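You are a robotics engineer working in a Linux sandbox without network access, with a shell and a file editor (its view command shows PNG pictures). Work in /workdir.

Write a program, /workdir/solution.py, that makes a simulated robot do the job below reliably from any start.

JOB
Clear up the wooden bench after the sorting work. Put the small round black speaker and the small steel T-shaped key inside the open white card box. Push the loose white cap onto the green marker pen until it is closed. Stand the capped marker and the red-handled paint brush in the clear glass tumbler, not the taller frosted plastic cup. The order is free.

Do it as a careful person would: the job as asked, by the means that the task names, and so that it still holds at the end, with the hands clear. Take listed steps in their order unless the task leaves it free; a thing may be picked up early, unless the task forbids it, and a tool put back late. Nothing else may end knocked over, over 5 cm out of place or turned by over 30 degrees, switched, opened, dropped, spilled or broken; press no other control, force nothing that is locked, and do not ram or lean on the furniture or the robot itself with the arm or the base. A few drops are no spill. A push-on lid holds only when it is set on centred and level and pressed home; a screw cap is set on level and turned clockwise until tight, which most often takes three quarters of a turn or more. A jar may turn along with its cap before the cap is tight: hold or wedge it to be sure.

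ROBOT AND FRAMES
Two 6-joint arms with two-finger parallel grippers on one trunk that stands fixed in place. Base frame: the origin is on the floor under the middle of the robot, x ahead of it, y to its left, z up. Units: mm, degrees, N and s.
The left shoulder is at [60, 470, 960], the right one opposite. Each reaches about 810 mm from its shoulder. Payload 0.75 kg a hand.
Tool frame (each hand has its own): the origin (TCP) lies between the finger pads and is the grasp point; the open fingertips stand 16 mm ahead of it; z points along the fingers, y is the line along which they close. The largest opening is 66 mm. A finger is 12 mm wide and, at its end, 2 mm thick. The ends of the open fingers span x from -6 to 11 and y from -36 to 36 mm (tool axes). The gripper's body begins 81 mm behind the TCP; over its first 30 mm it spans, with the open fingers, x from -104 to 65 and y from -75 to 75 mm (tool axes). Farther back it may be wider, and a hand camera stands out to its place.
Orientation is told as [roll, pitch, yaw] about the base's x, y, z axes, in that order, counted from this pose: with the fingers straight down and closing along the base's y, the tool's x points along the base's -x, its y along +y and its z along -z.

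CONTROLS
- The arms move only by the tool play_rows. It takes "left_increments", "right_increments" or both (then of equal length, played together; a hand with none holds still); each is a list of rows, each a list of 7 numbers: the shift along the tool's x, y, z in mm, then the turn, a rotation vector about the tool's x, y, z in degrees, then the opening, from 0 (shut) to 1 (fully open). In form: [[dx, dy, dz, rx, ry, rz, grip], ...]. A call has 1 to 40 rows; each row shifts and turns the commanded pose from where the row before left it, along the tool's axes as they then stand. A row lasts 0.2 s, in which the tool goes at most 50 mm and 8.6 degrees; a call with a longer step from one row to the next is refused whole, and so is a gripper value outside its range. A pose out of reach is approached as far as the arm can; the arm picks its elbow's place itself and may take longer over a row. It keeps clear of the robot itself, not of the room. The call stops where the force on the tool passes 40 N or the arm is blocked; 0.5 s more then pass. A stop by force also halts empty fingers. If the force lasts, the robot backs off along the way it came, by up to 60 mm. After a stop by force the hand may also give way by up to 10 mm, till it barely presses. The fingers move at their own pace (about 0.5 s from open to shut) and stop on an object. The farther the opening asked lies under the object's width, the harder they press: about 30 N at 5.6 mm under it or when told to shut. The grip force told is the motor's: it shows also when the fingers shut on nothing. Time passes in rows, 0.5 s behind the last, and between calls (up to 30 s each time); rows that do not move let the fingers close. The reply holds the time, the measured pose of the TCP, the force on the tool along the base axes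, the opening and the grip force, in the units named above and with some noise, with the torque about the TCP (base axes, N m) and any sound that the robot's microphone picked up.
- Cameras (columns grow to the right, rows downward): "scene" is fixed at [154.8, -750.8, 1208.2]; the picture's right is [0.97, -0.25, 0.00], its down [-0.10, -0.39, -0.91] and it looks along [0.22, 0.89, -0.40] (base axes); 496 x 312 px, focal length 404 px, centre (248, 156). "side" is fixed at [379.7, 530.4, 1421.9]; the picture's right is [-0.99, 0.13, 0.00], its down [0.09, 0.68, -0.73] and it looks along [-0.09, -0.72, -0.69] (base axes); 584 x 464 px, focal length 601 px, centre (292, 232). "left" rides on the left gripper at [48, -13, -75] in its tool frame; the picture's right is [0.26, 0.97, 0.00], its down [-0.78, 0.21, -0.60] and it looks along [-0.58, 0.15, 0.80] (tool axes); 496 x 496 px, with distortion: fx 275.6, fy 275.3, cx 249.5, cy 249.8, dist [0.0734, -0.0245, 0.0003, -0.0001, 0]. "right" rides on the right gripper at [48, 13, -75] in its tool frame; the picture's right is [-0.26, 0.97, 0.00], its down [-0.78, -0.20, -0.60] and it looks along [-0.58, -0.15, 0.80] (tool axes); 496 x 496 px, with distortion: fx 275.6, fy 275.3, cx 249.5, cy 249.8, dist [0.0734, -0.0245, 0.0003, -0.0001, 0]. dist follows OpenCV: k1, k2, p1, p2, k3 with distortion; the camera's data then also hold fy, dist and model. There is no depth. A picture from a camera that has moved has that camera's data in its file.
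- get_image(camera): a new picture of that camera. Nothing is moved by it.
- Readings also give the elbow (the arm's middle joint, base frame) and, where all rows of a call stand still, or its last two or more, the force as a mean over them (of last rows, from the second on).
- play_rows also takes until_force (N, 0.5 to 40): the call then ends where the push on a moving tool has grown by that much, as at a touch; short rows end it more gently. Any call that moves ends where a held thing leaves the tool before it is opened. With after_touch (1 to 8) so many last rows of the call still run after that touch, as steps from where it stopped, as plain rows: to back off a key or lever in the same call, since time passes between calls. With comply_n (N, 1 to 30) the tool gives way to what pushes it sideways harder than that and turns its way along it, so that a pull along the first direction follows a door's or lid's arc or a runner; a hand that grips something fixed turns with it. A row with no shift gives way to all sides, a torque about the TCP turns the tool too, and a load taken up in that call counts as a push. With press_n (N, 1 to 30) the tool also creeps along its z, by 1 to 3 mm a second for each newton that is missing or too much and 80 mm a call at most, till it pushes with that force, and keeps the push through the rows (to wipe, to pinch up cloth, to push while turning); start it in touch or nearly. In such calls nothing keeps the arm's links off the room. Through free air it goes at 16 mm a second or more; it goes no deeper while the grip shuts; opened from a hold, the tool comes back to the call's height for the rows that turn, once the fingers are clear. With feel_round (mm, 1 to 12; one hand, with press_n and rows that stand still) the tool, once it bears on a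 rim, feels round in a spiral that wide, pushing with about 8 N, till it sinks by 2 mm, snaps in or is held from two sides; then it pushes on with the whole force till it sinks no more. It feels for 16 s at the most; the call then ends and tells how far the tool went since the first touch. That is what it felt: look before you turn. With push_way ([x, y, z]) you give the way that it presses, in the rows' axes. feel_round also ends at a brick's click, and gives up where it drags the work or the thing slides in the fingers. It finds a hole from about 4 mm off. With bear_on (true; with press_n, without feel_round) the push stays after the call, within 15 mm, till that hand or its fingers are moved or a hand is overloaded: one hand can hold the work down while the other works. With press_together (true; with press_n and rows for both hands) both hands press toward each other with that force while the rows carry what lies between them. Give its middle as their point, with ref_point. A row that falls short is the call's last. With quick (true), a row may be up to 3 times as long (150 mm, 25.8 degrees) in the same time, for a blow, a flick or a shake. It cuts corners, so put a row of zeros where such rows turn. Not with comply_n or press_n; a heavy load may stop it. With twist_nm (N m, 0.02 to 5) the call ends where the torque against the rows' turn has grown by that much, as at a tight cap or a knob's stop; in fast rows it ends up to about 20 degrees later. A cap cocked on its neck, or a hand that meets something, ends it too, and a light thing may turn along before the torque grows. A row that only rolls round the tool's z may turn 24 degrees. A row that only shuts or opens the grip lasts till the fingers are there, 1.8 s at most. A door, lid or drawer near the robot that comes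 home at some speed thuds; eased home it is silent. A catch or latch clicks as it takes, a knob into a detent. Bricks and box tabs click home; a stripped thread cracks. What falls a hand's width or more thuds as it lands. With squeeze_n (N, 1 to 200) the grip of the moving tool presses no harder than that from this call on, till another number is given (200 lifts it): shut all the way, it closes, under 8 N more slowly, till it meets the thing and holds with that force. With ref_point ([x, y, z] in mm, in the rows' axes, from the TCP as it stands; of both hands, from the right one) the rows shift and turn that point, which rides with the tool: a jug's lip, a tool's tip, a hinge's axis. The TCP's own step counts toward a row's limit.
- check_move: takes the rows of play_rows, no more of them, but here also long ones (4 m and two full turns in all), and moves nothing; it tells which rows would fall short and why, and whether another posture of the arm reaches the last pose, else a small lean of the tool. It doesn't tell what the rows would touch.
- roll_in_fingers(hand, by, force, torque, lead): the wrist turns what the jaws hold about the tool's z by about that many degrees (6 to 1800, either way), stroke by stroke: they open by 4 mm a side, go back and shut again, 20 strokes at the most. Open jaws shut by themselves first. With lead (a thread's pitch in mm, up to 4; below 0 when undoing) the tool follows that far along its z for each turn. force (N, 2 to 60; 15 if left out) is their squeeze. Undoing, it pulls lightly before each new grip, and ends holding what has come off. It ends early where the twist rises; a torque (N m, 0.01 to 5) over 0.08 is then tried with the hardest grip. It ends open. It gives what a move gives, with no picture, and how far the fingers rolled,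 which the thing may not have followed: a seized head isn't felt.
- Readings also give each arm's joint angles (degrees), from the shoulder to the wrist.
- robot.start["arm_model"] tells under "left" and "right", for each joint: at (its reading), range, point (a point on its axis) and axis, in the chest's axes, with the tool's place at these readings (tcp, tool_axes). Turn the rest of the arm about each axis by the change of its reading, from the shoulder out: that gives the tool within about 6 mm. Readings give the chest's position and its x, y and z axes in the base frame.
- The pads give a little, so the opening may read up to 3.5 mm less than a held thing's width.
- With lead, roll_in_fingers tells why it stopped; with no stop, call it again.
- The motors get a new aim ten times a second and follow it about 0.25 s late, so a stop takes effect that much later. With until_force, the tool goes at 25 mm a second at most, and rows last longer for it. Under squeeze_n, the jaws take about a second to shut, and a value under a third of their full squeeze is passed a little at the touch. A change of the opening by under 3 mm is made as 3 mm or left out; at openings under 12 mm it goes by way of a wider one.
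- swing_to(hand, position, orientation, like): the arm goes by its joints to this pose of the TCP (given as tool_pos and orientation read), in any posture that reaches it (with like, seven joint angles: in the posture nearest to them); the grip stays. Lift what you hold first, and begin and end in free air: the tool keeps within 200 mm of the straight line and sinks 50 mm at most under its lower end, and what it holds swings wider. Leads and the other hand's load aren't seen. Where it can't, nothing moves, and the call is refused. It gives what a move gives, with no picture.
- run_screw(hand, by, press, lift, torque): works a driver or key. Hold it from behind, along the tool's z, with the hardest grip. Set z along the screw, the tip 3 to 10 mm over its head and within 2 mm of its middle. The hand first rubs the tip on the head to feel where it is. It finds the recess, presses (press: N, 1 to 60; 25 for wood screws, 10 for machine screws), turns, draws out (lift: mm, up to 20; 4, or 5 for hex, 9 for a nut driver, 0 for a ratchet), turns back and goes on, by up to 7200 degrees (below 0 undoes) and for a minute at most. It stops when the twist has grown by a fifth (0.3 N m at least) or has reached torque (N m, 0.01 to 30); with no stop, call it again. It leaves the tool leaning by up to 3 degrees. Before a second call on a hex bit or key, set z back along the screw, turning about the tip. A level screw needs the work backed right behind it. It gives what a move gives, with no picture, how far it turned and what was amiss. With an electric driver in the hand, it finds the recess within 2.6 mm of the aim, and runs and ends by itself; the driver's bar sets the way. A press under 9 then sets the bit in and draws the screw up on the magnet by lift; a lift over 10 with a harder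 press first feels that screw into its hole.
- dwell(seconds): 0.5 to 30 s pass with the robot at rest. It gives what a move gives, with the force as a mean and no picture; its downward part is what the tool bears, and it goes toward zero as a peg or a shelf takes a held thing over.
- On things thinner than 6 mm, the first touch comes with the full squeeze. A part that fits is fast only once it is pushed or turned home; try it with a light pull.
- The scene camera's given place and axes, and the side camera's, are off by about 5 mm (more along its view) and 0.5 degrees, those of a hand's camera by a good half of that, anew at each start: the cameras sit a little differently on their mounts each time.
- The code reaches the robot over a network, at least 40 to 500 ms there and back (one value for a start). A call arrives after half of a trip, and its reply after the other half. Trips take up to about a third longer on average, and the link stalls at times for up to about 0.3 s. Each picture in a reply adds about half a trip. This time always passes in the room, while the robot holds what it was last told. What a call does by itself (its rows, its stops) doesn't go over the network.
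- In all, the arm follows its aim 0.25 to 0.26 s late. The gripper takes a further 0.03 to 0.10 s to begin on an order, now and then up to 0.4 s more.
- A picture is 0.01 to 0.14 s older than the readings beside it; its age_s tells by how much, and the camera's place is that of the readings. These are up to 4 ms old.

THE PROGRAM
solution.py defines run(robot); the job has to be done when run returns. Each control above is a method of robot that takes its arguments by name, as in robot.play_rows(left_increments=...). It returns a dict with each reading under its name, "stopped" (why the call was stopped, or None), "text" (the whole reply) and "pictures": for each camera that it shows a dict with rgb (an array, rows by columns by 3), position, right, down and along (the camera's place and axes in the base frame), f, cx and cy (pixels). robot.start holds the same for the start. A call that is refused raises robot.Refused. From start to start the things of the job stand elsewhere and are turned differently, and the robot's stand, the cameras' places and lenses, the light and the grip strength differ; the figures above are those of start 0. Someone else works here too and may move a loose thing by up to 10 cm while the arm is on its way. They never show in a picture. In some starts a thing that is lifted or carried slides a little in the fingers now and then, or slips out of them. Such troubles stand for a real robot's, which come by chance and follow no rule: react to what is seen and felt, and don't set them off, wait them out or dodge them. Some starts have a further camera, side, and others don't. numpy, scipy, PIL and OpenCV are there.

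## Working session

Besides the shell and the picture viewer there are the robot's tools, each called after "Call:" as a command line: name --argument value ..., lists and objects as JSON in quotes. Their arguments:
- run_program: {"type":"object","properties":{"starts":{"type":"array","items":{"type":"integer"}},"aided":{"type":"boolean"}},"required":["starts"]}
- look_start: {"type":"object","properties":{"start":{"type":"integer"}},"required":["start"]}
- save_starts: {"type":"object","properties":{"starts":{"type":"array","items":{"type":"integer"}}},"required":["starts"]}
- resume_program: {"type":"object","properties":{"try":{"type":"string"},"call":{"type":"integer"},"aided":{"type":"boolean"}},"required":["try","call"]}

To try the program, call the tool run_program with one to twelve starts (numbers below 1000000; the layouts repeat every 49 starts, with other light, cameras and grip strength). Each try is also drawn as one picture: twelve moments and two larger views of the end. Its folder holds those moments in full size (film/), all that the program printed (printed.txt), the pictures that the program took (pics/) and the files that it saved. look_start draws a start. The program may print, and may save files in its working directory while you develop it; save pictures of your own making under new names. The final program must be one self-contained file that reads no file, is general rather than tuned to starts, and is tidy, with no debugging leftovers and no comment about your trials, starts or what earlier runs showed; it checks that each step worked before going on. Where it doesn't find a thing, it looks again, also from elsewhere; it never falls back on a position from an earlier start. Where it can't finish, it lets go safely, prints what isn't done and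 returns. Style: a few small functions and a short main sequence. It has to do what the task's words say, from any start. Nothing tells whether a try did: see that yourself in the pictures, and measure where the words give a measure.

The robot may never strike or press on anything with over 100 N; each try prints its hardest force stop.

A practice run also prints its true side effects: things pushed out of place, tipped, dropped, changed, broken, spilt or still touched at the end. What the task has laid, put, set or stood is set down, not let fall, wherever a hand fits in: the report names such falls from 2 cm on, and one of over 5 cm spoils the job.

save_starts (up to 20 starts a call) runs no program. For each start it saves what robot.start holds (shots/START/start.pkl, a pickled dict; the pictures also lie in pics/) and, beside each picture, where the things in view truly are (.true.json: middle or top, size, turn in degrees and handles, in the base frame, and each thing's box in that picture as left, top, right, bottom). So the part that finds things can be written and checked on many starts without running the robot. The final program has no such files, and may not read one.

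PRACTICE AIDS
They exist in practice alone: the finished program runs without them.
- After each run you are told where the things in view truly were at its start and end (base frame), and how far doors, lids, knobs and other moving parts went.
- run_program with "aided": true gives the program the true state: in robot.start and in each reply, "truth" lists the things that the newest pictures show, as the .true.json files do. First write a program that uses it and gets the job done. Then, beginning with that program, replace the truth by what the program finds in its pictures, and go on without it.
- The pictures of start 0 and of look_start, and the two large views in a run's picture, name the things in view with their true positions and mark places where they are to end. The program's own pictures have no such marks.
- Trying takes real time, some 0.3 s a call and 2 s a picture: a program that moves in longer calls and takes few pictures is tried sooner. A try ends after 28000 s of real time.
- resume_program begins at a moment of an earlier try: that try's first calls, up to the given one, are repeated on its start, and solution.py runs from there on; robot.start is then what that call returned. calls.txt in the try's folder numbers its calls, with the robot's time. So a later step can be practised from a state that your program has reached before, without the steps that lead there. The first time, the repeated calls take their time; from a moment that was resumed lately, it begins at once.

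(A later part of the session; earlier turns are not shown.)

View /workdir/v/p.png

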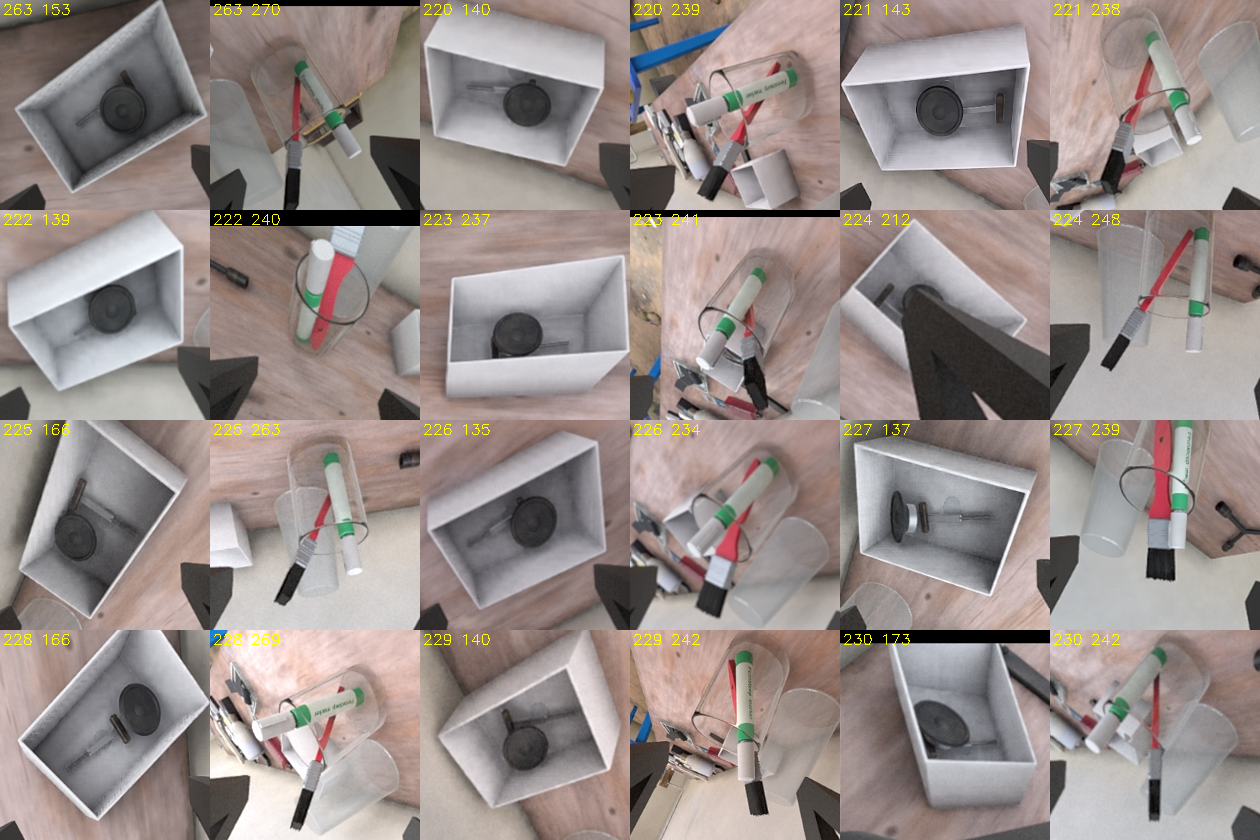

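Call:
run_program --starts '[231,232,233,234,235,236,237,238,239,240,241,242]'

```text
start 231: the program ran to its end; ended at 702 s after 225 calls; force stops 0; side effects: none; picture: runs/040_start231/film.png
truly, at the start (base frame, mm): small black speaker middle [395.0, -235.0, 742.0], turned 132.0 degrees; white card insert top [488.0, -102.0, 736.0], turned 172.0 degrees; small steel t key middle [460.0, -235.0, 738.0], turned -103.0 degrees; green marker middle [345.0, -75.0, 743.0], turned 0.0 degrees; glass tumbler middle [488.0, 63.0, 780.0], turned -175.0 degrees; narrow red paint brush middle [398.0, 113.0, 741.0], turned -84.0 degrees; marker cap middle [345.0, 52.0, 752.0], turned -90.0 degrees; frosted plastic cup middle [588.0, 60.0, 797.0], turned -90.0 degrees; white card insert middle [488.0, -102.0, 763.0], turned 172.0 degrees; pale grey light switch middle [427.0, -352.0, 740.0], turned -73.0 degrees; black webbing strap middle [416.0, -388.0, 743.0], its own corners [[414.0, -516.0, 735.0], [406.0, -355.0, 747.0], [387.0, -332.0, 741.0], [384.0, -509.0, 735.0]], 88% lying open; black three-way socket wrench middle [515.0, 235.0, 742.0], turned -90.0 degrees; black trim bar middle [570.0, -220.0, 741.0], turned 0.0 degrees; red perfume bottle middle [571.0, -321.0, 749.0], turned 35.0 degrees; perfume bottle sprayer middle [612.0, -292.0, 749.0], slid to -0.0 (shut 0.0, open 2.0); blue bottle opener middle [545.0, -393.0, 736.0], turned -150.0 degrees
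truly, at the end (base frame, mm): small black speaker middle [495.0, -94.0, 746.0], turned -68.0 degrees; white card insert top [488.0, -102.0, 736.0], turned 172.0 degrees; small steel t key middle [471.0, -103.0, 742.0], turned 170.0 degrees; green marker middle [469.0, 77.0, 801.0], turned 128.0 degrees; glass tumbler middle [488.0, 63.0, 780.0], turned -175.0 degrees; narrow red paint brush middle [485.0, 40.0, 819.0], turned -100.0 degrees; black webbing strap middle [416.0, -388.0, 743.0], its own corners [[414.0, -516.0, 735.0], [406.0, -355.0, 747.0], [387.0, -332.0, 741.0], [384.0, -509.0, 735.0]], 88% lying open; pale grey light switch middle [427.0, -352.0, 740.0], turned -73.0 degrees; marker cap middle [463.0, 82.0, 853.0], turned 94.0 degrees; black power adapter middle [451.0, -589.0, 749.0], turned 176.0 degrees; black three-way socket wrench middle [515.0, 235.0, 742.0], turned -90.0 degrees; big led bulb middle [520.0, -533.0, 765.0], turned -76.0 degrees; blue bottle opener middle [545.0, -393.0, 736.0], turned -150.0 degrees; red perfume bottle middle [571.0, -321.0, 749.0], turned 35.0 degrees
truly, parts that move: perfume bottle sprayer slides from 0 (shut) to 2 (open) mm: -0 at the start, -0 to -0 on the way, -0 at the end
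Trouble: the fingers missed the speaker
Trouble: the speaker was not where it had been seen

start 232: the program ran to its end; ended at 607 s after 198 calls; force stops 0; side effects: none; picture: runs/040_start232/film.png
truly, at the start (base frame, mm): small black speaker middle [379.0, -171.0, 742.0], turned -38.0 degrees; small steel t key middle [447.0, -245.0, 738.0], turned 148.0 degrees; green marker middle [345.0, -75.0, 743.0], turned 0.0 degrees; glass tumbler middle [500.0, 80.0, 780.0], turned -90.0 degrees; narrow red paint brush middle [425.0, 119.0, 741.0], turned 110.0 degrees; marker cap middle [345.0, 52.0, 752.0], turned -90.0 degrees; frosted plastic cup middle [588.0, 60.0, 797.0], turned -90.0 degrees; white card insert middle [500.0, -114.0, 763.0], turned 84.0 degrees; pale grey light switch middle [427.0, -352.0, 740.0], turned -73.0 degrees; black webbing strap middle [416.0, -388.0, 743.0], its own corners [[414.0, -516.0, 735.0], [406.0, -355.0, 747.0], [387.0, -332.0, 741.0], [384.0, -509.0, 735.0]], 88% lying open; black three-way socket wrench middle [515.0, 235.0, 742.0], turned -90.0 degrees; black trim bar middle [570.0, -220.0, 741.0], turned 0.0 degrees; red perfume bottle middle [571.0, -321.0, 749.0], turned 35.0 degrees; perfume bottle sprayer middle [612.0, -292.0, 749.0], slid to -0.0 (shut 0.0, open 2.0); blue bottle opener middle [545.0, -393.0, 736.0], turned -150.0 degrees
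truly, at the end (base frame, mm): small black speaker middle [507.0, -115.0, 748.0], turned -13.0 degrees; small steel t key middle [502.0, -98.0, 742.0], turned 86.0 degrees; green marker middle [481.0, 81.0, 799.0], turned -156.0 degrees; glass tumbler middle [500.0, 80.0, 780.0], turned -90.0 degrees; narrow red paint brush middle [498.0, 58.0, 819.0], turned -99.0 degrees; black webbing strap middle [416.0, -388.0, 743.0], its own corners [[414.0, -516.0, 735.0], [406.0, -355.0, 747.0], [387.0, -332.0, 741.0], [384.0, -509.0, 735.0]], 88% lying open; pale grey light switch middle [427.0, -352.0, 740.0], turned -73.0 degrees; black power adapter middle [451.0, -589.0, 749.0], turned 176.0 degrees; big led bulb middle [520.0, -533.0, 765.0], turned -76.0 degrees; black three-way socket wrench middle [515.0, 235.0, 742.0], turned -90.0 degrees; blue bottle opener middle [545.0, -393.0, 736.0], turned -150.0 degrees; red perfume bottle middle [571.0, -321.0, 749.0], turned 35.0 degrees; marker cap middle [473.0, 59.0, 846.0], turned 171.0 degrees; blue plastic clip middle [473.0, -631.0, 744.0], turned -178.0 degrees
truly, parts that move: perfume bottle sprayer slides from 0 (shut) to 2 (open) mm: -0 at the start, -0 to -0 on the way, -0 at the end

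start 233: the program ran to its end; ended at 611 s after 201 calls; force stops 0; side effects: none; picture: runs/040_start233/film.png
truly, at the start (base frame, mm): small black speaker middle [443.0, -209.0, 742.0], turned 105.0 degrees; white card insert top [529.0, -56.0, 736.0], turned 174.0 degrees; small steel t key middle [406.0, -65.0, 738.0], turned 145.0 degrees; green marker middle [345.0, -25.0, 743.0], turned 0.0 degrees; glass tumbler middle [500.0, 130.0, 780.0], turned -90.0 degrees; narrow red paint brush middle [425.0, 170.0, 741.0], turned 110.0 degrees; marker cap middle [345.0, 102.0, 752.0], turned -90.0 degrees; frosted plastic cup middle [588.0, 110.0, 797.0], turned -90.0 degrees; white card insert middle [529.0, -56.0, 763.0], turned 174.0 degrees; black three-way socket wrench middle [515.0, 285.0, 742.0], turned -90.0 degrees; pale grey light switch middle [427.0, -302.0, 740.0], turned -73.0 degrees; black webbing strap middle [416.0, -338.0, 743.0], its own corners [[414.0, -465.0, 735.0], [406.0, -305.0, 747.0], [387.0, -282.0, 741.0], [384.0, -458.0, 735.0]], 88% lying open; black trim bar middle [570.0, -170.0, 741.0], turned 0.0 degrees; red perfume bottle middle [571.0, -271.0, 749.0], turned 35.0 degrees; perfume bottle sprayer middle [612.0, -242.0, 749.0], slid to -0.0 (shut 0.0, open 2.0); blue bottle opener middle [546.0, -343.0, 736.0], turned -150.0 degrees
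truly, at the end (base frame, mm): small black speaker middle [560.0, -46.0, 752.0], turned -116.0 degrees; white card insert top [529.0, -56.0, 736.0], turned 174.0 degrees; small steel t key middle [512.0, -48.0, 742.0], turned -12.0 degrees; green marker middle [499.0, 154.0, 801.0], turned -41.0 degrees; glass tumbler middle [500.0, 130.0, 780.0], turned -90.0 degrees; narrow red paint brush middle [483.0, 119.0, 818.0], turned -152.0 degrees; black webbing strap middle [416.0, -338.0, 743.0], its own corners [[414.0, -465.0, 735.0], [406.0, -305.0, 747.0], [387.0, -282.0, 741.0], [384.0, -458.0, 735.0]], 88% lying open; pale grey light switch middle [427.0, -302.0, 740.0], turned -73.0 degrees; marker cap middle [500.0, 164.0, 852.0], turned -71.0 degrees; black power adapter middle [451.0, -539.0, 749.0], turned 176.0 degrees; black three-way socket wrench middle [515.0, 285.0, 742.0], turned -90.0 degrees; big led bulb middle [520.0, -483.0, 765.0], turned -76.0 degrees; blue plastic clip middle [474.0, -581.0, 744.0], turned -178.0 degrees; blue bottle opener middle [546.0, -343.0, 736.0], turned -150.0 degrees; red perfume bottle middle [571.0, -271.0, 749.0], turned 35.0 degrees; round yellow sticker middle [468.0, -644.0, 762.0], its own corners [[455.0, -635.0, 762.0], [459.0, -657.0, 762.0], [485.0, -652.0, 762.0], [481.0, -630.0, 762.0]], 100% lying open
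truly, parts that move: perfume bottle sprayer slides from 0 (shut) to 2 (open) mm: -0 at the start, -0 to -0 on the way, -0 at the end

start 234: the program ran to its end; ended at 700 s after 232 calls; force stops 0; side effects: none; picture: runs/040_start234/film.png
truly, at the start (base frame, mm): small black speaker middle [373.0, -213.0, 742.0], turned 179.0 degrees; white card insert top [570.0, -11.0, 736.0], turned 91.0 degrees; small steel t key middle [435.0, -35.0, 738.0], turned -120.0 degrees; green marker middle [345.0, -25.0, 743.0], turned 0.0 degrees; glass tumbler middle [500.0, 130.0, 780.0], turned -90.0 degrees; narrow red paint brush middle [425.0, 169.0, 741.0], turned 110.0 degrees; marker cap middle [345.0, 102.0, 752.0], turned -90.0 degrees; frosted plastic cup middle [588.0, 110.0, 797.0], turned -90.0 degrees; black three-way socket wrench middle [515.0, 285.0, 742.0], turned -90.0 degrees; pale grey light switch middle [427.0, -302.0, 740.0], turned -73.0 degrees; white card insert middle [570.0, -11.0, 763.0], turned 91.0 degrees; black webbing strap middle [416.0, -338.0, 743.0], its own corners [[414.0, -466.0, 735.0], [406.0, -305.0, 747.0], [387.0, -282.0, 741.0], [384.0, -459.0, 735.0]], 88% lying open; black trim bar middle [570.0, -170.0, 741.0], turned 0.0 degrees
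truly, at the end (base frame, mm): small black speaker middle [582.0, 3.0, 746.0], turned -127.0 degrees; white card insert top [569.0, -11.0, 736.0], turned 91.0 degrees; small steel t key middle [569.0, -16.0, 742.0], turned 4.0 degrees; green marker middle [483.0, 144.0, 801.0], turned -40.0 degrees; glass tumbler middle [500.0, 130.0, 780.0], turned -90.0 degrees; narrow red paint brush middle [500.0, 105.0, 828.0], turned -96.0 degrees; black webbing strap middle [416.0, -338.0, 743.0], its own corners [[414.0, -466.0, 735.0], [406.0, -305.0, 747.0], [387.0, -282.0, 741.0], [384.0, -459.0, 735.0]], 88% lying open; marker cap middle [471.0, 149.0, 852.0], turned 37.0 degrees; pale grey light switch middle [427.0, -302.0, 740.0], turned -73.0 degrees; black power adapter middle [451.0, -539.0, 749.0], turned 176.0 degrees; black three-way socket wrench middle [515.0, 285.0, 742.0], turned -90.0 degrees; big led bulb middle [520.0, -483.0, 765.0], turned -76.0 degrees; blue plastic clip middle [473.0, -581.0, 744.0], turned -178.0 degrees; blue bottle opener middle [545.0, -343.0, 736.0], turned -150.0 degrees; red perfume bottle middle [571.0, -271.0, 749.0], turned 35.0 degrees; white power adapter middle [468.0, -643.0, 748.0], turned -79.0 degrees
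truly, parts that move: perfume bottle sprayer slides from 0 (shut) to 2 (open) mm: -0 at the start, -0 to -0 on the way, -0 at the end
Trouble: the fingers missed the key
Trouble: the key was not where it had been seen

start 235: the program ran to its end; ended at 620 s after 212 calls; force stops 0; side effects: none; picture: runs/040_start235/film.png
truly, at the start (base frame, mm): small black speaker middle [455.0, -129.0, 742.0], turned -125.0 degrees; white card insert top [514.0, -19.0, 736.0], turned -31.0 degrees; small steel t key middle [495.0, -209.0, 738.0], turned 152.0 degrees; green marker middle [395.0, -25.0, 743.0], turned 0.0 degrees; glass tumbler middle [550.0, 130.0, 780.0], turned -90.0 degrees; narrow red paint brush middle [419.0, 251.0, 741.0], turned -108.0 degrees; marker cap middle [395.0, 102.0, 752.0], turned -90.0 degrees; white card insert middle [514.0, -19.0, 763.0], turned -31.0 degrees; pale grey light switch middle [477.0, -302.0, 740.0], turned -73.0 degrees; black webbing strap middle [466.0, -338.0, 743.0], its own corners [[464.0, -465.0, 735.0], [456.0, -305.0, 747.0], [437.0, -282.0, 741.0], [434.0, -458.0, 735.0]], 88% lying open; frosted plastic cup middle [638.0, 110.0, 797.0], turned -90.0 degrees; black trim bar middle [620.0, -170.0, 741.0], turned 0.0 degrees; red perfume bottle middle [621.0, -271.0, 749.0], turned 35.0 degrees; black three-way socket wrench middle [565.0, 285.0, 742.0], turned -90.0 degrees; perfume bottle sprayer middle [662.0, -242.0, 749.0], slid to -0.0 (shut 0.0, open 2.0); blue bottle opener middle [596.0, -343.0, 736.0], turned -150.0 degrees
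truly, at the end (base frame, mm): small black speaker middle [526.0, -8.0, 749.0], turned -36.0 degrees; small steel t key middle [526.0, -7.0, 742.0], turned -38.0 degrees; green marker middle [537.0, 148.0, 800.0], turned -174.0 degrees; glass tumbler middle [550.0, 130.0, 780.0], turned -90.0 degrees; narrow red paint brush middle [563.0, 146.0, 818.0], turned 58.0 degrees; black webbing strap middle [466.0, -338.0, 743.0], its own corners [[464.0, -465.0, 735.0], [456.0, -305.0, 747.0], [437.0, -282.0, 741.0], [434.0, -458.0, 735.0]], 88% lying open; pale grey light switch middle [477.0, -302.0, 740.0], turned -73.0 degrees; marker cap middle [547.0, 164.0, 849.0], turned -157.0 degrees; black power adapter middle [501.0, -539.0, 749.0], turned 176.0 degrees; black three-way socket wrench middle [565.0, 285.0, 742.0], turned -90.0 degrees; big led bulb middle [570.0, -483.0, 765.0], turned -76.0 degrees; blue plastic clip middle [524.0, -581.0, 744.0], turned -178.0 degrees
truly, parts that move: perfume bottle sprayer slides from 0 (shut) to 2 (open) mm: -0 at the start, -0 to -0 on the way, -0 at the end

start 236: the program ran to its end; ended at 623 s after 209 calls; force stops 0; side effects: none; picture: runs/040_start236/film.png
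truly, at the start (base frame, mm): small black speaker middle [370.0, -129.0, 742.0], turned 34.0 degrees; white card insert top [460.0, -43.0, 736.0], turned 80.0 degrees; small steel t key middle [426.0, -210.0, 738.0], turned -12.0 degrees; green marker middle [345.0, -25.0, 743.0], turned 0.0 degrees; glass tumbler middle [500.0, 130.0, 780.0], turned -90.0 degrees; narrow red paint brush middle [377.0, 209.0, 741.0], turned -72.0 degrees; marker cap middle [345.0, 102.0, 752.0], turned -90.0 degrees; white card insert middle [460.0, -43.0, 763.0], turned 80.0 degrees; frosted plastic cup middle [588.0, 110.0, 797.0], turned -90.0 degrees; pale grey light switch middle [427.0, -302.0, 740.0], turned -73.0 degrees; black webbing strap middle [416.0, -338.0, 743.0], its own corners [[414.0, -465.0, 735.0], [406.0, -305.0, 747.0], [387.0, -282.0, 741.0], [384.0, -458.0, 735.0]], 88% lying open; black three-way socket wrench middle [515.0, 285.0, 742.0], turned -90.0 degrees; black trim bar middle [570.0, -170.0, 741.0], turned 0.0 degrees; red perfume bottle middle [571.0, -271.0, 749.0], turned 35.0 degrees; perfume bottle sprayer middle [612.0, -242.0, 749.0], slid to -0.0 (shut 0.0, open 2.0); blue bottle opener middle [546.0, -343.0, 736.0], turned -150.0 degrees
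truly, at the end (base frame, mm): small black speaker middle [456.0, -42.0, 748.0], turned 31.0 degrees; small steel t key middle [465.0, -45.0, 742.0], turned 79.0 degrees; green marker middle [498.0, 152.0, 801.0], turned -51.0 degrees; glass tumbler middle [500.0, 130.0, 780.0], turned -90.0 degrees; narrow red paint brush middle [500.0, 104.0, 828.0], turned -90.0 degrees; black webbing strap middle [416.0, -338.0, 743.0], its own corners [[414.0, -465.0, 735.0], [406.0, -305.0, 747.0], [387.0, -282.0, 741.0], [384.0, -458.0, 735.0]], 88% lying open; marker cap middle [499.0, 164.0, 852.0], turned -167.0 degrees; pale grey light switch middle [427.0, -302.0, 740.0], turned -73.0 degrees; black power adapter middle [451.0, -539.0, 749.0], turned 176.0 degrees; black three-way socket wrench middle [515.0, 285.0, 742.0], turned -90.0 degrees; big led bulb middle [520.0, -483.0, 765.0], turned -76.0 degrees; blue plastic clip middle [474.0, -581.0, 744.0], turned -178.0 degrees; blue bottle opener middle [546.0, -343.0, 736.0], turned -150.0 degrees; round yellow sticker middle [468.0, -644.0, 762.0], its own corners [[455.0, -635.0, 762.0], [459.0, -657.0, 762.0], [485.0, -652.0, 762.0], [481.0, -630.0, 762.0]], 100% lying open; red perfume bottle middle [571.0, -271.0, 749.0], turned 35.0 degrees; white power adapter middle [468.0, -643.0, 748.0], turned -79.0 degrees
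truly, parts that move: perfume bottle sprayer slides from 0 (shut) to 2 (open) mm: -0 at the start, -0 to -0 on the way, -0 at the end

start 237: the program ran to its end; ended at 708 s after 231 calls; force stops 0; side effects: none; picture: runs/040_start237/film.png
truly, at the start (base frame, mm): small black speaker middle [395.0, -107.0, 742.0], turned -75.0 degrees; white card insert top [555.0, -12.0, 736.0], turned 124.0 degrees; small steel t key middle [461.0, -158.0, 738.0], turned -103.0 degrees; green marker middle [345.0, -25.0, 743.0], turned 0.0 degrees; glass tumbler middle [500.0, 130.0, 780.0], turned -90.0 degrees; narrow red paint brush middle [402.0, 233.0, 741.0], turned -96.0 degrees; marker cap middle [345.0, 102.0, 752.0], turned -90.0 degrees; pale grey light switch middle [427.0, -302.0, 740.0], turned -73.0 degrees; frosted plastic cup middle [588.0, 110.0, 797.0], turned -90.0 degrees; black webbing strap middle [416.0, -338.0, 743.0], its own corners [[414.0, -465.0, 735.0], [406.0, -305.0, 747.0], [387.0, -282.0, 741.0], [384.0, -458.0, 735.0]], 88% lying open; black three-way socket wrench middle [515.0, 285.0, 742.0], turned -90.0 degrees; black trim bar middle [570.0, -170.0, 741.0], turned 0.0 degrees; white card insert middle [555.0, -12.0, 763.0], turned 124.0 degrees; red perfume bottle middle [571.0, -271.0, 749.0], turned 35.0 degrees; perfume bottle sprayer middle [612.0, -242.0, 749.0], slid to -0.0 (shut 0.0, open 2.0); blue bottle opener middle [546.0, -343.0, 736.0], turned -150.0 degrees
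truly, at the end (base frame, mm): small black speaker middle [558.0, 8.0, 746.0], turned -10.0 degrees; white card insert top [555.0, -12.0, 736.0], turned 124.0 degrees; small steel t key middle [561.0, -19.0, 742.0], turned 33.0 degrees; green marker middle [481.0, 112.0, 801.0], turned 28.0 degrees; glass tumbler middle [500.0, 130.0, 780.0], turned -90.0 degrees; narrow red paint brush middle [522.0, 128.0, 818.0], turned -7.0 degrees; black webbing strap middle [416.0, -338.0, 743.0], its own corners [[414.0, -465.0, 735.0], [406.0, -305.0, 747.0], [387.0, -282.0, 741.0], [384.0, -458.0, 735.0]], 88% lying open; pale grey light switch middle [427.0, -302.0, 740.0], turned -73.0 degrees; black power adapter middle [451.0, -539.0, 749.0], turned 176.0 degrees; big led bulb middle [520.0, -483.0, 765.0], turned -76.0 degrees; marker cap middle [483.0, 107.0, 853.0], turned 176.0 degrees; black three-way socket wrench middle [515.0, 285.0, 742.0], turned -90.0 degrees; blue plastic clip middle [474.0, -581.0, 744.0], turned -178.0 degrees; blue bottle opener middle [546.0, -343.0, 736.0], turned -150.0 degrees; red perfume bottle middle [571.0, -271.0, 749.0], turned 35.0 degrees; round yellow sticker middle [468.0, -644.0, 762.0], its own corners [[455.0, -635.0, 762.0], [459.0, -657.0, 762.0], [485.0, -652.0, 762.0], [481.0, -630.0, 762.0]], 100% lying open
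truly, parts that move: perfume bottle sprayer slides from 0 (shut) to 2 (open) mm: -0 at the start, -0 to -0 on the way, -0 at the end; timer dial turns from 0 (shut) to 330 (open) degrees: 0 at the start, 0 to 0 on the way, 0 at the end
Trouble: the fingers missed the key
Trouble: the key was not where it had been seen

start 238: the program ran to its end; ended at 649 s after 201 calls; force stops 0; side effects: none; picture: runs/040_start238/film.png
truly, at the start (base frame, mm): small black speaker middle [436.0, -181.0, 742.0], turned 142.0 degrees; white card insert top [560.0, -156.0, 736.0], turned 3.0 degrees; small steel t key middle [387.0, -308.0, 738.0], turned 147.0 degrees; green marker middle [345.0, -125.0, 743.0], turned 0.0 degrees; glass tumbler middle [500.0, 30.0, 780.0], turned -90.0 degrees; narrow red paint brush middle [425.0, 69.0, 741.0], turned 110.0 degrees; marker cap middle [345.0, 2.0, 752.0], turned -90.0 degrees; frosted plastic cup middle [588.0, 10.0, 797.0], turned -90.0 degrees; black three-way socket wrench middle [515.0, 185.0, 742.0], turned -90.0 degrees; white card insert middle [560.0, -156.0, 763.0], turned 3.0 degrees; pale grey light switch middle [427.0, -402.0, 740.0], turned -73.0 degrees; black webbing strap middle [416.0, -438.0, 743.0], its own corners [[414.0, -566.0, 735.0], [406.0, -405.0, 747.0], [387.0, -382.0, 741.0], [384.0, -559.0, 735.0]], 88% lying open; black trim bar middle [570.0, -270.0, 741.0], turned 0.0 degrees
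truly, at the end (base frame, mm): small black speaker middle [568.0, -145.0, 753.0], turned -99.0 degrees; white card insert top [560.0, -156.0, 736.0], turned 3.0 degrees; small steel t key middle [541.0, -154.0, 742.0], turned 5.0 degrees; green marker middle [482.0, 46.0, 800.0], turned 138.0 degrees; glass tumbler middle [500.0, 30.0, 780.0], turned -90.0 degrees; narrow red paint brush middle [522.0, 21.0, 819.0], turned -10.0 degrees; black webbing strap middle [416.0, -438.0, 743.0], its own corners [[414.0, -566.0, 735.0], [406.0, -405.0, 747.0], [387.0, -382.0, 741.0], [384.0, -559.0, 735.0]], 88% lying open; pale grey light switch middle [427.0, -402.0, 740.0], turned -73.0 degrees; red perfume bottle middle [571.0, -371.0, 749.0], turned 35.0 degrees; blue bottle opener middle [545.0, -443.0, 736.0], turned -150.0 degrees; black three-way socket wrench middle [515.0, 185.0, 742.0], turned -90.0 degrees; big led bulb middle [520.0, -583.0, 765.0], turned -76.0 degrees; black power adapter middle [451.0, -639.0, 749.0], turned 176.0 degrees; marker cap middle [481.0, 46.0, 853.0], turned -74.0 degrees; black trim bar middle [570.0, -270.0, 741.0], turned 0.0 degrees
truly, parts that move: perfume bottle sprayer slides from 0 (shut) to 2 (open) mm: -0 at the start, -0 to -0 on the way, -0 at the end

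start 239: the program ran to its end; ended at 650 s after 200 calls; force stops 0; side effects: none; picture: runs/040_start239/film.png
truly, at the start (base frame, mm): small black speaker middle [390.0, -188.0, 742.0], turned -129.0 degrees; white card insert top [524.0, -64.0, 736.0], turned 146.0 degrees; small steel t key middle [403.0, -44.0, 738.0], turned -117.0 degrees; green marker middle [345.0, -25.0, 743.0], turned 0.0 degrees; glass tumbler middle [500.0, 130.0, 780.0], turned -90.0 degrees; narrow red paint brush middle [425.0, 170.0, 741.0], turned 110.0 degrees; white card insert middle [524.0, -64.0, 763.0], turned 146.0 degrees; marker cap middle [345.0, 102.0, 752.0], turned -90.0 degrees; pale grey light switch middle [427.0, -302.0, 740.0], turned -73.0 degrees; black webbing strap middle [416.0, -338.0, 743.0], its own corners [[414.0, -465.0, 735.0], [406.0, -305.0, 747.0], [387.0, -282.0, 741.0], [384.0, -458.0, 735.0]], 88% lying open; black trim bar middle [570.0, -170.0, 741.0], turned 0.0 degrees; red perfume bottle middle [571.0, -271.0, 749.0], turned 35.0 degrees; frosted plastic cup middle [588.0, 110.0, 797.0], turned -90.0 degrees; perfume bottle sprayer middle [612.0, -242.0, 749.0], slid to -0.0 (shut 0.0, open 2.0); blue bottle opener middle [546.0, -343.0, 736.0], turned -150.0 degrees
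truly, at the end (base frame, mm): small black speaker middle [528.0, -59.0, 748.0], turned -61.0 degrees; white card insert top [524.0, -64.0, 736.0], turned 146.0 degrees; small steel t key middle [524.0, -46.0, 742.0], turned 146.0 degrees; green marker middle [482.0, 123.0, 800.0], turned -149.0 degrees; glass tumbler middle [500.0, 130.0, 780.0], turned -90.0 degrees; narrow red paint brush middle [507.0, 150.0, 818.0], turned 80.0 degrees; black webbing strap middle [416.0, -338.0, 743.0], its own corners [[414.0, -465.0, 735.0], [406.0, -305.0, 747.0], [387.0, -282.0, 741.0], [384.0, -458.0, 735.0]], 88% lying open; pale grey light switch middle [427.0, -302.0, 740.0], turned -73.0 degrees; marker cap middle [482.0, 122.0, 853.0], turned 26.0 degrees; black power adapter middle [451.0, -539.0, 749.0], turned 176.0 degrees; black three-way socket wrench middle [515.0, 285.0, 742.0], turned -90.0 degrees; big led bulb middle [520.0, -483.0, 765.0], turned -76.0 degrees; blue bottle opener middle [546.0, -343.0, 736.0], turned -150.0 degrees; red perfume bottle middle [571.0, -271.0, 749.0], turned 35.0 degrees; white power adapter middle [468.0, -643.0, 748.0], turned -79.0 degrees
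truly, parts that move: perfume bottle sprayer slides from 0 (shut) to 2 (open) mm: -0 at the start, -0 to -0 on the way, -0 at the end

start 240: the program ran to its end; ended at 583 s after 207 calls; force stops 0; side effects: none; picture: runs/040_start240/film.png
truly, at the start (base frame, mm): small black speaker middle [413.0, -204.0, 742.0], turned -96.0 degrees; white card insert top [435.0, -13.0, 736.0], turned 138.0 degrees; small steel t key middle [497.0, -120.0, 738.0], turned -160.0 degrees; green marker middle [345.0, -25.0, 743.0], turned 0.0 degrees; glass tumbler middle [500.0, 130.0, 780.0], turned -90.0 degrees; narrow red paint brush middle [393.0, 213.0, 741.0], turned 82.0 degrees; marker cap middle [345.0, 102.0, 752.0], turned -90.0 degrees; white card insert middle [435.0, -13.0, 763.0], turned 138.0 degrees; frosted plastic cup middle [588.0, 110.0, 797.0], turned -90.0 degrees; pale grey light switch middle [427.0, -302.0, 740.0], turned -73.0 degrees; black webbing strap middle [416.0, -338.0, 743.0], its own corners [[414.0, -465.0, 735.0], [406.0, -305.0, 747.0], [387.0, -282.0, 741.0], [384.0, -458.0, 735.0]], 88% lying open; black three-way socket wrench middle [515.0, 285.0, 742.0], turned -90.0 degrees; black trim bar middle [570.0, -170.0, 741.0], turned 0.0 degrees; red perfume bottle middle [571.0, -271.0, 749.0], turned 35.0 degrees; perfume bottle sprayer middle [612.0, -242.0, 749.0], slid to -0.0 (shut 0.0, open 2.0); blue bottle opener middle [546.0, -343.0, 736.0], turned -150.0 degrees
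truly, at the end (base frame, mm): small black speaker middle [436.0, -17.0, 748.0], turned -9.0 degrees; white card insert top [435.0, -13.0, 736.0], turned 138.0 degrees; small steel t key middle [436.0, 0.0, 742.0], turned 140.0 degrees; green marker middle [484.0, 146.0, 801.0], turned 129.0 degrees; glass tumbler middle [500.0, 130.0, 780.0], turned -90.0 degrees; narrow red paint brush middle [515.0, 146.0, 818.0], turned 49.0 degrees; black webbing strap middle [416.0, -338.0, 743.0], its own corners [[414.0, -465.0, 735.0], [406.0, -305.0, 747.0], [387.0, -282.0, 741.0], [384.0, -458.0, 735.0]], 88% lying open; marker cap middle [476.0, 153.0, 852.0], turned -95.0 degrees; pale grey light switch middle [427.0, -302.0, 740.0], turned -73.0 degrees; black power adapter middle [451.0, -539.0, 749.0], turned 176.0 degrees; big led bulb middle [520.0, -483.0, 765.0], turned -76.0 degrees; black three-way socket wrench middle [515.0, 285.0, 742.0], turned -90.0 degrees; blue plastic clip middle [474.0, -581.0, 744.0], turned -178.0 degrees; blue bottle opener middle [546.0, -343.0, 736.0], turned -150.0 degrees; round yellow sticker middle [468.0, -644.0, 762.0], its own corners [[455.0, -635.0, 762.0], [459.0, -657.0, 762.0], [485.0, -652.0, 762.0], [481.0, -630.0, 762.0]], 100% lying open; red perfume bottle middle [571.0, -271.0, 749.0], turned 35.0 degrees
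truly, parts that move: perfume bottle sprayer slides from 0 (shut) to 2 (open) mm: -0 at the start, -0 to -0 on the way, -0 at the end

start 241: the program ran to its end; ended at 595 s after 201 calls; force stops 0; side effects: none; picture: runs/040_start241/film.png
truly, at the start (base frame, mm): small black speaker middle [408.0, -249.0, 742.0], turned -126.0 degrees; white card insert top [487.0, -76.0, 736.0], turned 75.0 degrees; small steel t key middle [486.0, -223.0, 738.0], turned -79.0 degrees; green marker middle [395.0, -75.0, 743.0], turned 0.0 degrees; glass tumbler middle [550.0, 80.0, 780.0], turned -90.0 degrees; narrow red paint brush middle [423.0, 191.0, 741.0], turned 103.0 degrees; marker cap middle [395.0, 52.0, 752.0], turned -90.0 degrees; white card insert middle [487.0, -76.0, 763.0], turned 75.0 degrees; frosted plastic cup middle [638.0, 60.0, 797.0], turned -90.0 degrees; black three-way socket wrench middle [565.0, 235.0, 742.0], turned -90.0 degrees; pale grey light switch middle [477.0, -352.0, 740.0], turned -73.0 degrees; black webbing strap middle [466.0, -388.0, 743.0], its own corners [[464.0, -515.0, 735.0], [456.0, -355.0, 747.0], [437.0, -332.0, 741.0], [434.0, -508.0, 735.0]], 88% lying open
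truly, at the end (base frame, mm): small black speaker middle [496.0, -73.0, 748.0], turned -128.0 degrees; white card insert top [487.0, -76.0, 736.0], turned 75.0 degrees; small steel t key middle [480.0, -92.0, 742.0], turned -104.0 degrees; green marker middle [534.0, 95.0, 801.0], turned 178.0 degrees; glass tumbler middle [550.0, 80.0, 780.0], turned -90.0 degrees; narrow red paint brush middle [533.0, 66.0, 818.0], turned -147.0 degrees; black webbing strap middle [466.0, -388.0, 743.0], its own corners [[464.0, -515.0, 735.0], [456.0, -355.0, 747.0], [437.0, -332.0, 741.0], [434.0, -508.0, 735.0]], 88% lying open; pale grey light switch middle [477.0, -352.0, 740.0], turned -73.0 degrees; marker cap middle [523.0, 99.0, 851.0], turned 137.0 degrees; black power adapter middle [501.0, -589.0, 749.0], turned 176.0 degrees; black three-way socket wrench middle [565.0, 235.0, 742.0], turned -90.0 degrees
truly, parts that move: perfume bottle sprayer slides from 0 (shut) to 2 (open) mm: -0 at the start, -0 to -0 on the way, -0 at the end

start 242: the program ran to its end; ended at 579 s after 200 calls; force stops 0; side effects: none; picture: runs/040_start242/film.png
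truly, at the start (base frame, mm): small black speaker middle [456.0, -195.0, 742.0], turned -103.0 degrees; white card insert top [576.0, -13.0, 736.0], turned 172.0 degrees; small steel t key middle [459.0, -58.0, 738.0], turned -77.0 degrees; green marker middle [395.0, -25.0, 743.0], turned 0.0 degrees; glass tumbler middle [520.0, 137.0, 780.0], turned -39.0 degrees; narrow red paint brush middle [417.0, 213.0, 741.0], turned 84.0 degrees; marker cap middle [395.0, 102.0, 752.0], turned -90.0 degrees; frosted plastic cup middle [638.0, 110.0, 797.0], turned -90.0 degrees; white card insert middle [576.0, -13.0, 763.0], turned 172.0 degrees; black three-way socket wrench middle [565.0, 285.0, 742.0], turned -90.0 degrees; pale grey light switch middle [477.0, -302.0, 740.0], turned -73.0 degrees; black webbing strap middle [466.0, -338.0, 743.0], its own corners [[464.0, -465.0, 735.0], [456.0, -305.0, 747.0], [437.0, -282.0, 741.0], [434.0, -458.0, 735.0]], 88% lying open
truly, at the end (base frame, mm): small black speaker middle [605.0, -6.0, 750.0], turned -147.0 degrees; white card insert top [576.0, -13.0, 736.0], turned 172.0 degrees; small steel t key middle [581.0, -16.0, 742.0], turned 72.0 degrees; green marker middle [503.0, 152.0, 801.0], turned -67.0 degrees; glass tumbler middle [520.0, 137.0, 780.0], turned -39.0 degrees; narrow red paint brush middle [519.0, 112.0, 828.0], turned -87.0 degrees; marker cap middle [495.0, 158.0, 852.0], turned -141.0 degrees; black webbing strap middle [466.0, -338.0, 743.0], its own corners [[464.0, -465.0, 735.0], [456.0, -305.0, 747.0], [437.0, -282.0, 741.0], [434.0, -458.0, 735.0]], 88% lying open; pale grey light switch middle [477.0, -302.0, 740.0], turned -73.0 degrees; black power adapter middle [501.0,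 -539.0, 749.0], turned 176.0 degrees; black three-way socket wrench middle [565.0, 285.0, 742.0], turned -90.0 degrees; big led bulb middle [570.0, -483.0, 765.0], turned -76.0 degrees; blue plastic clip middle [524.0, -581.0, 744.0], turned -178.0 degrees
truly, parts that move: perfume bottle sprayer slides from 0 (shut) to 2 (open) mm: -0 at the start, -0 to -0 on the way, -0 at the end
```

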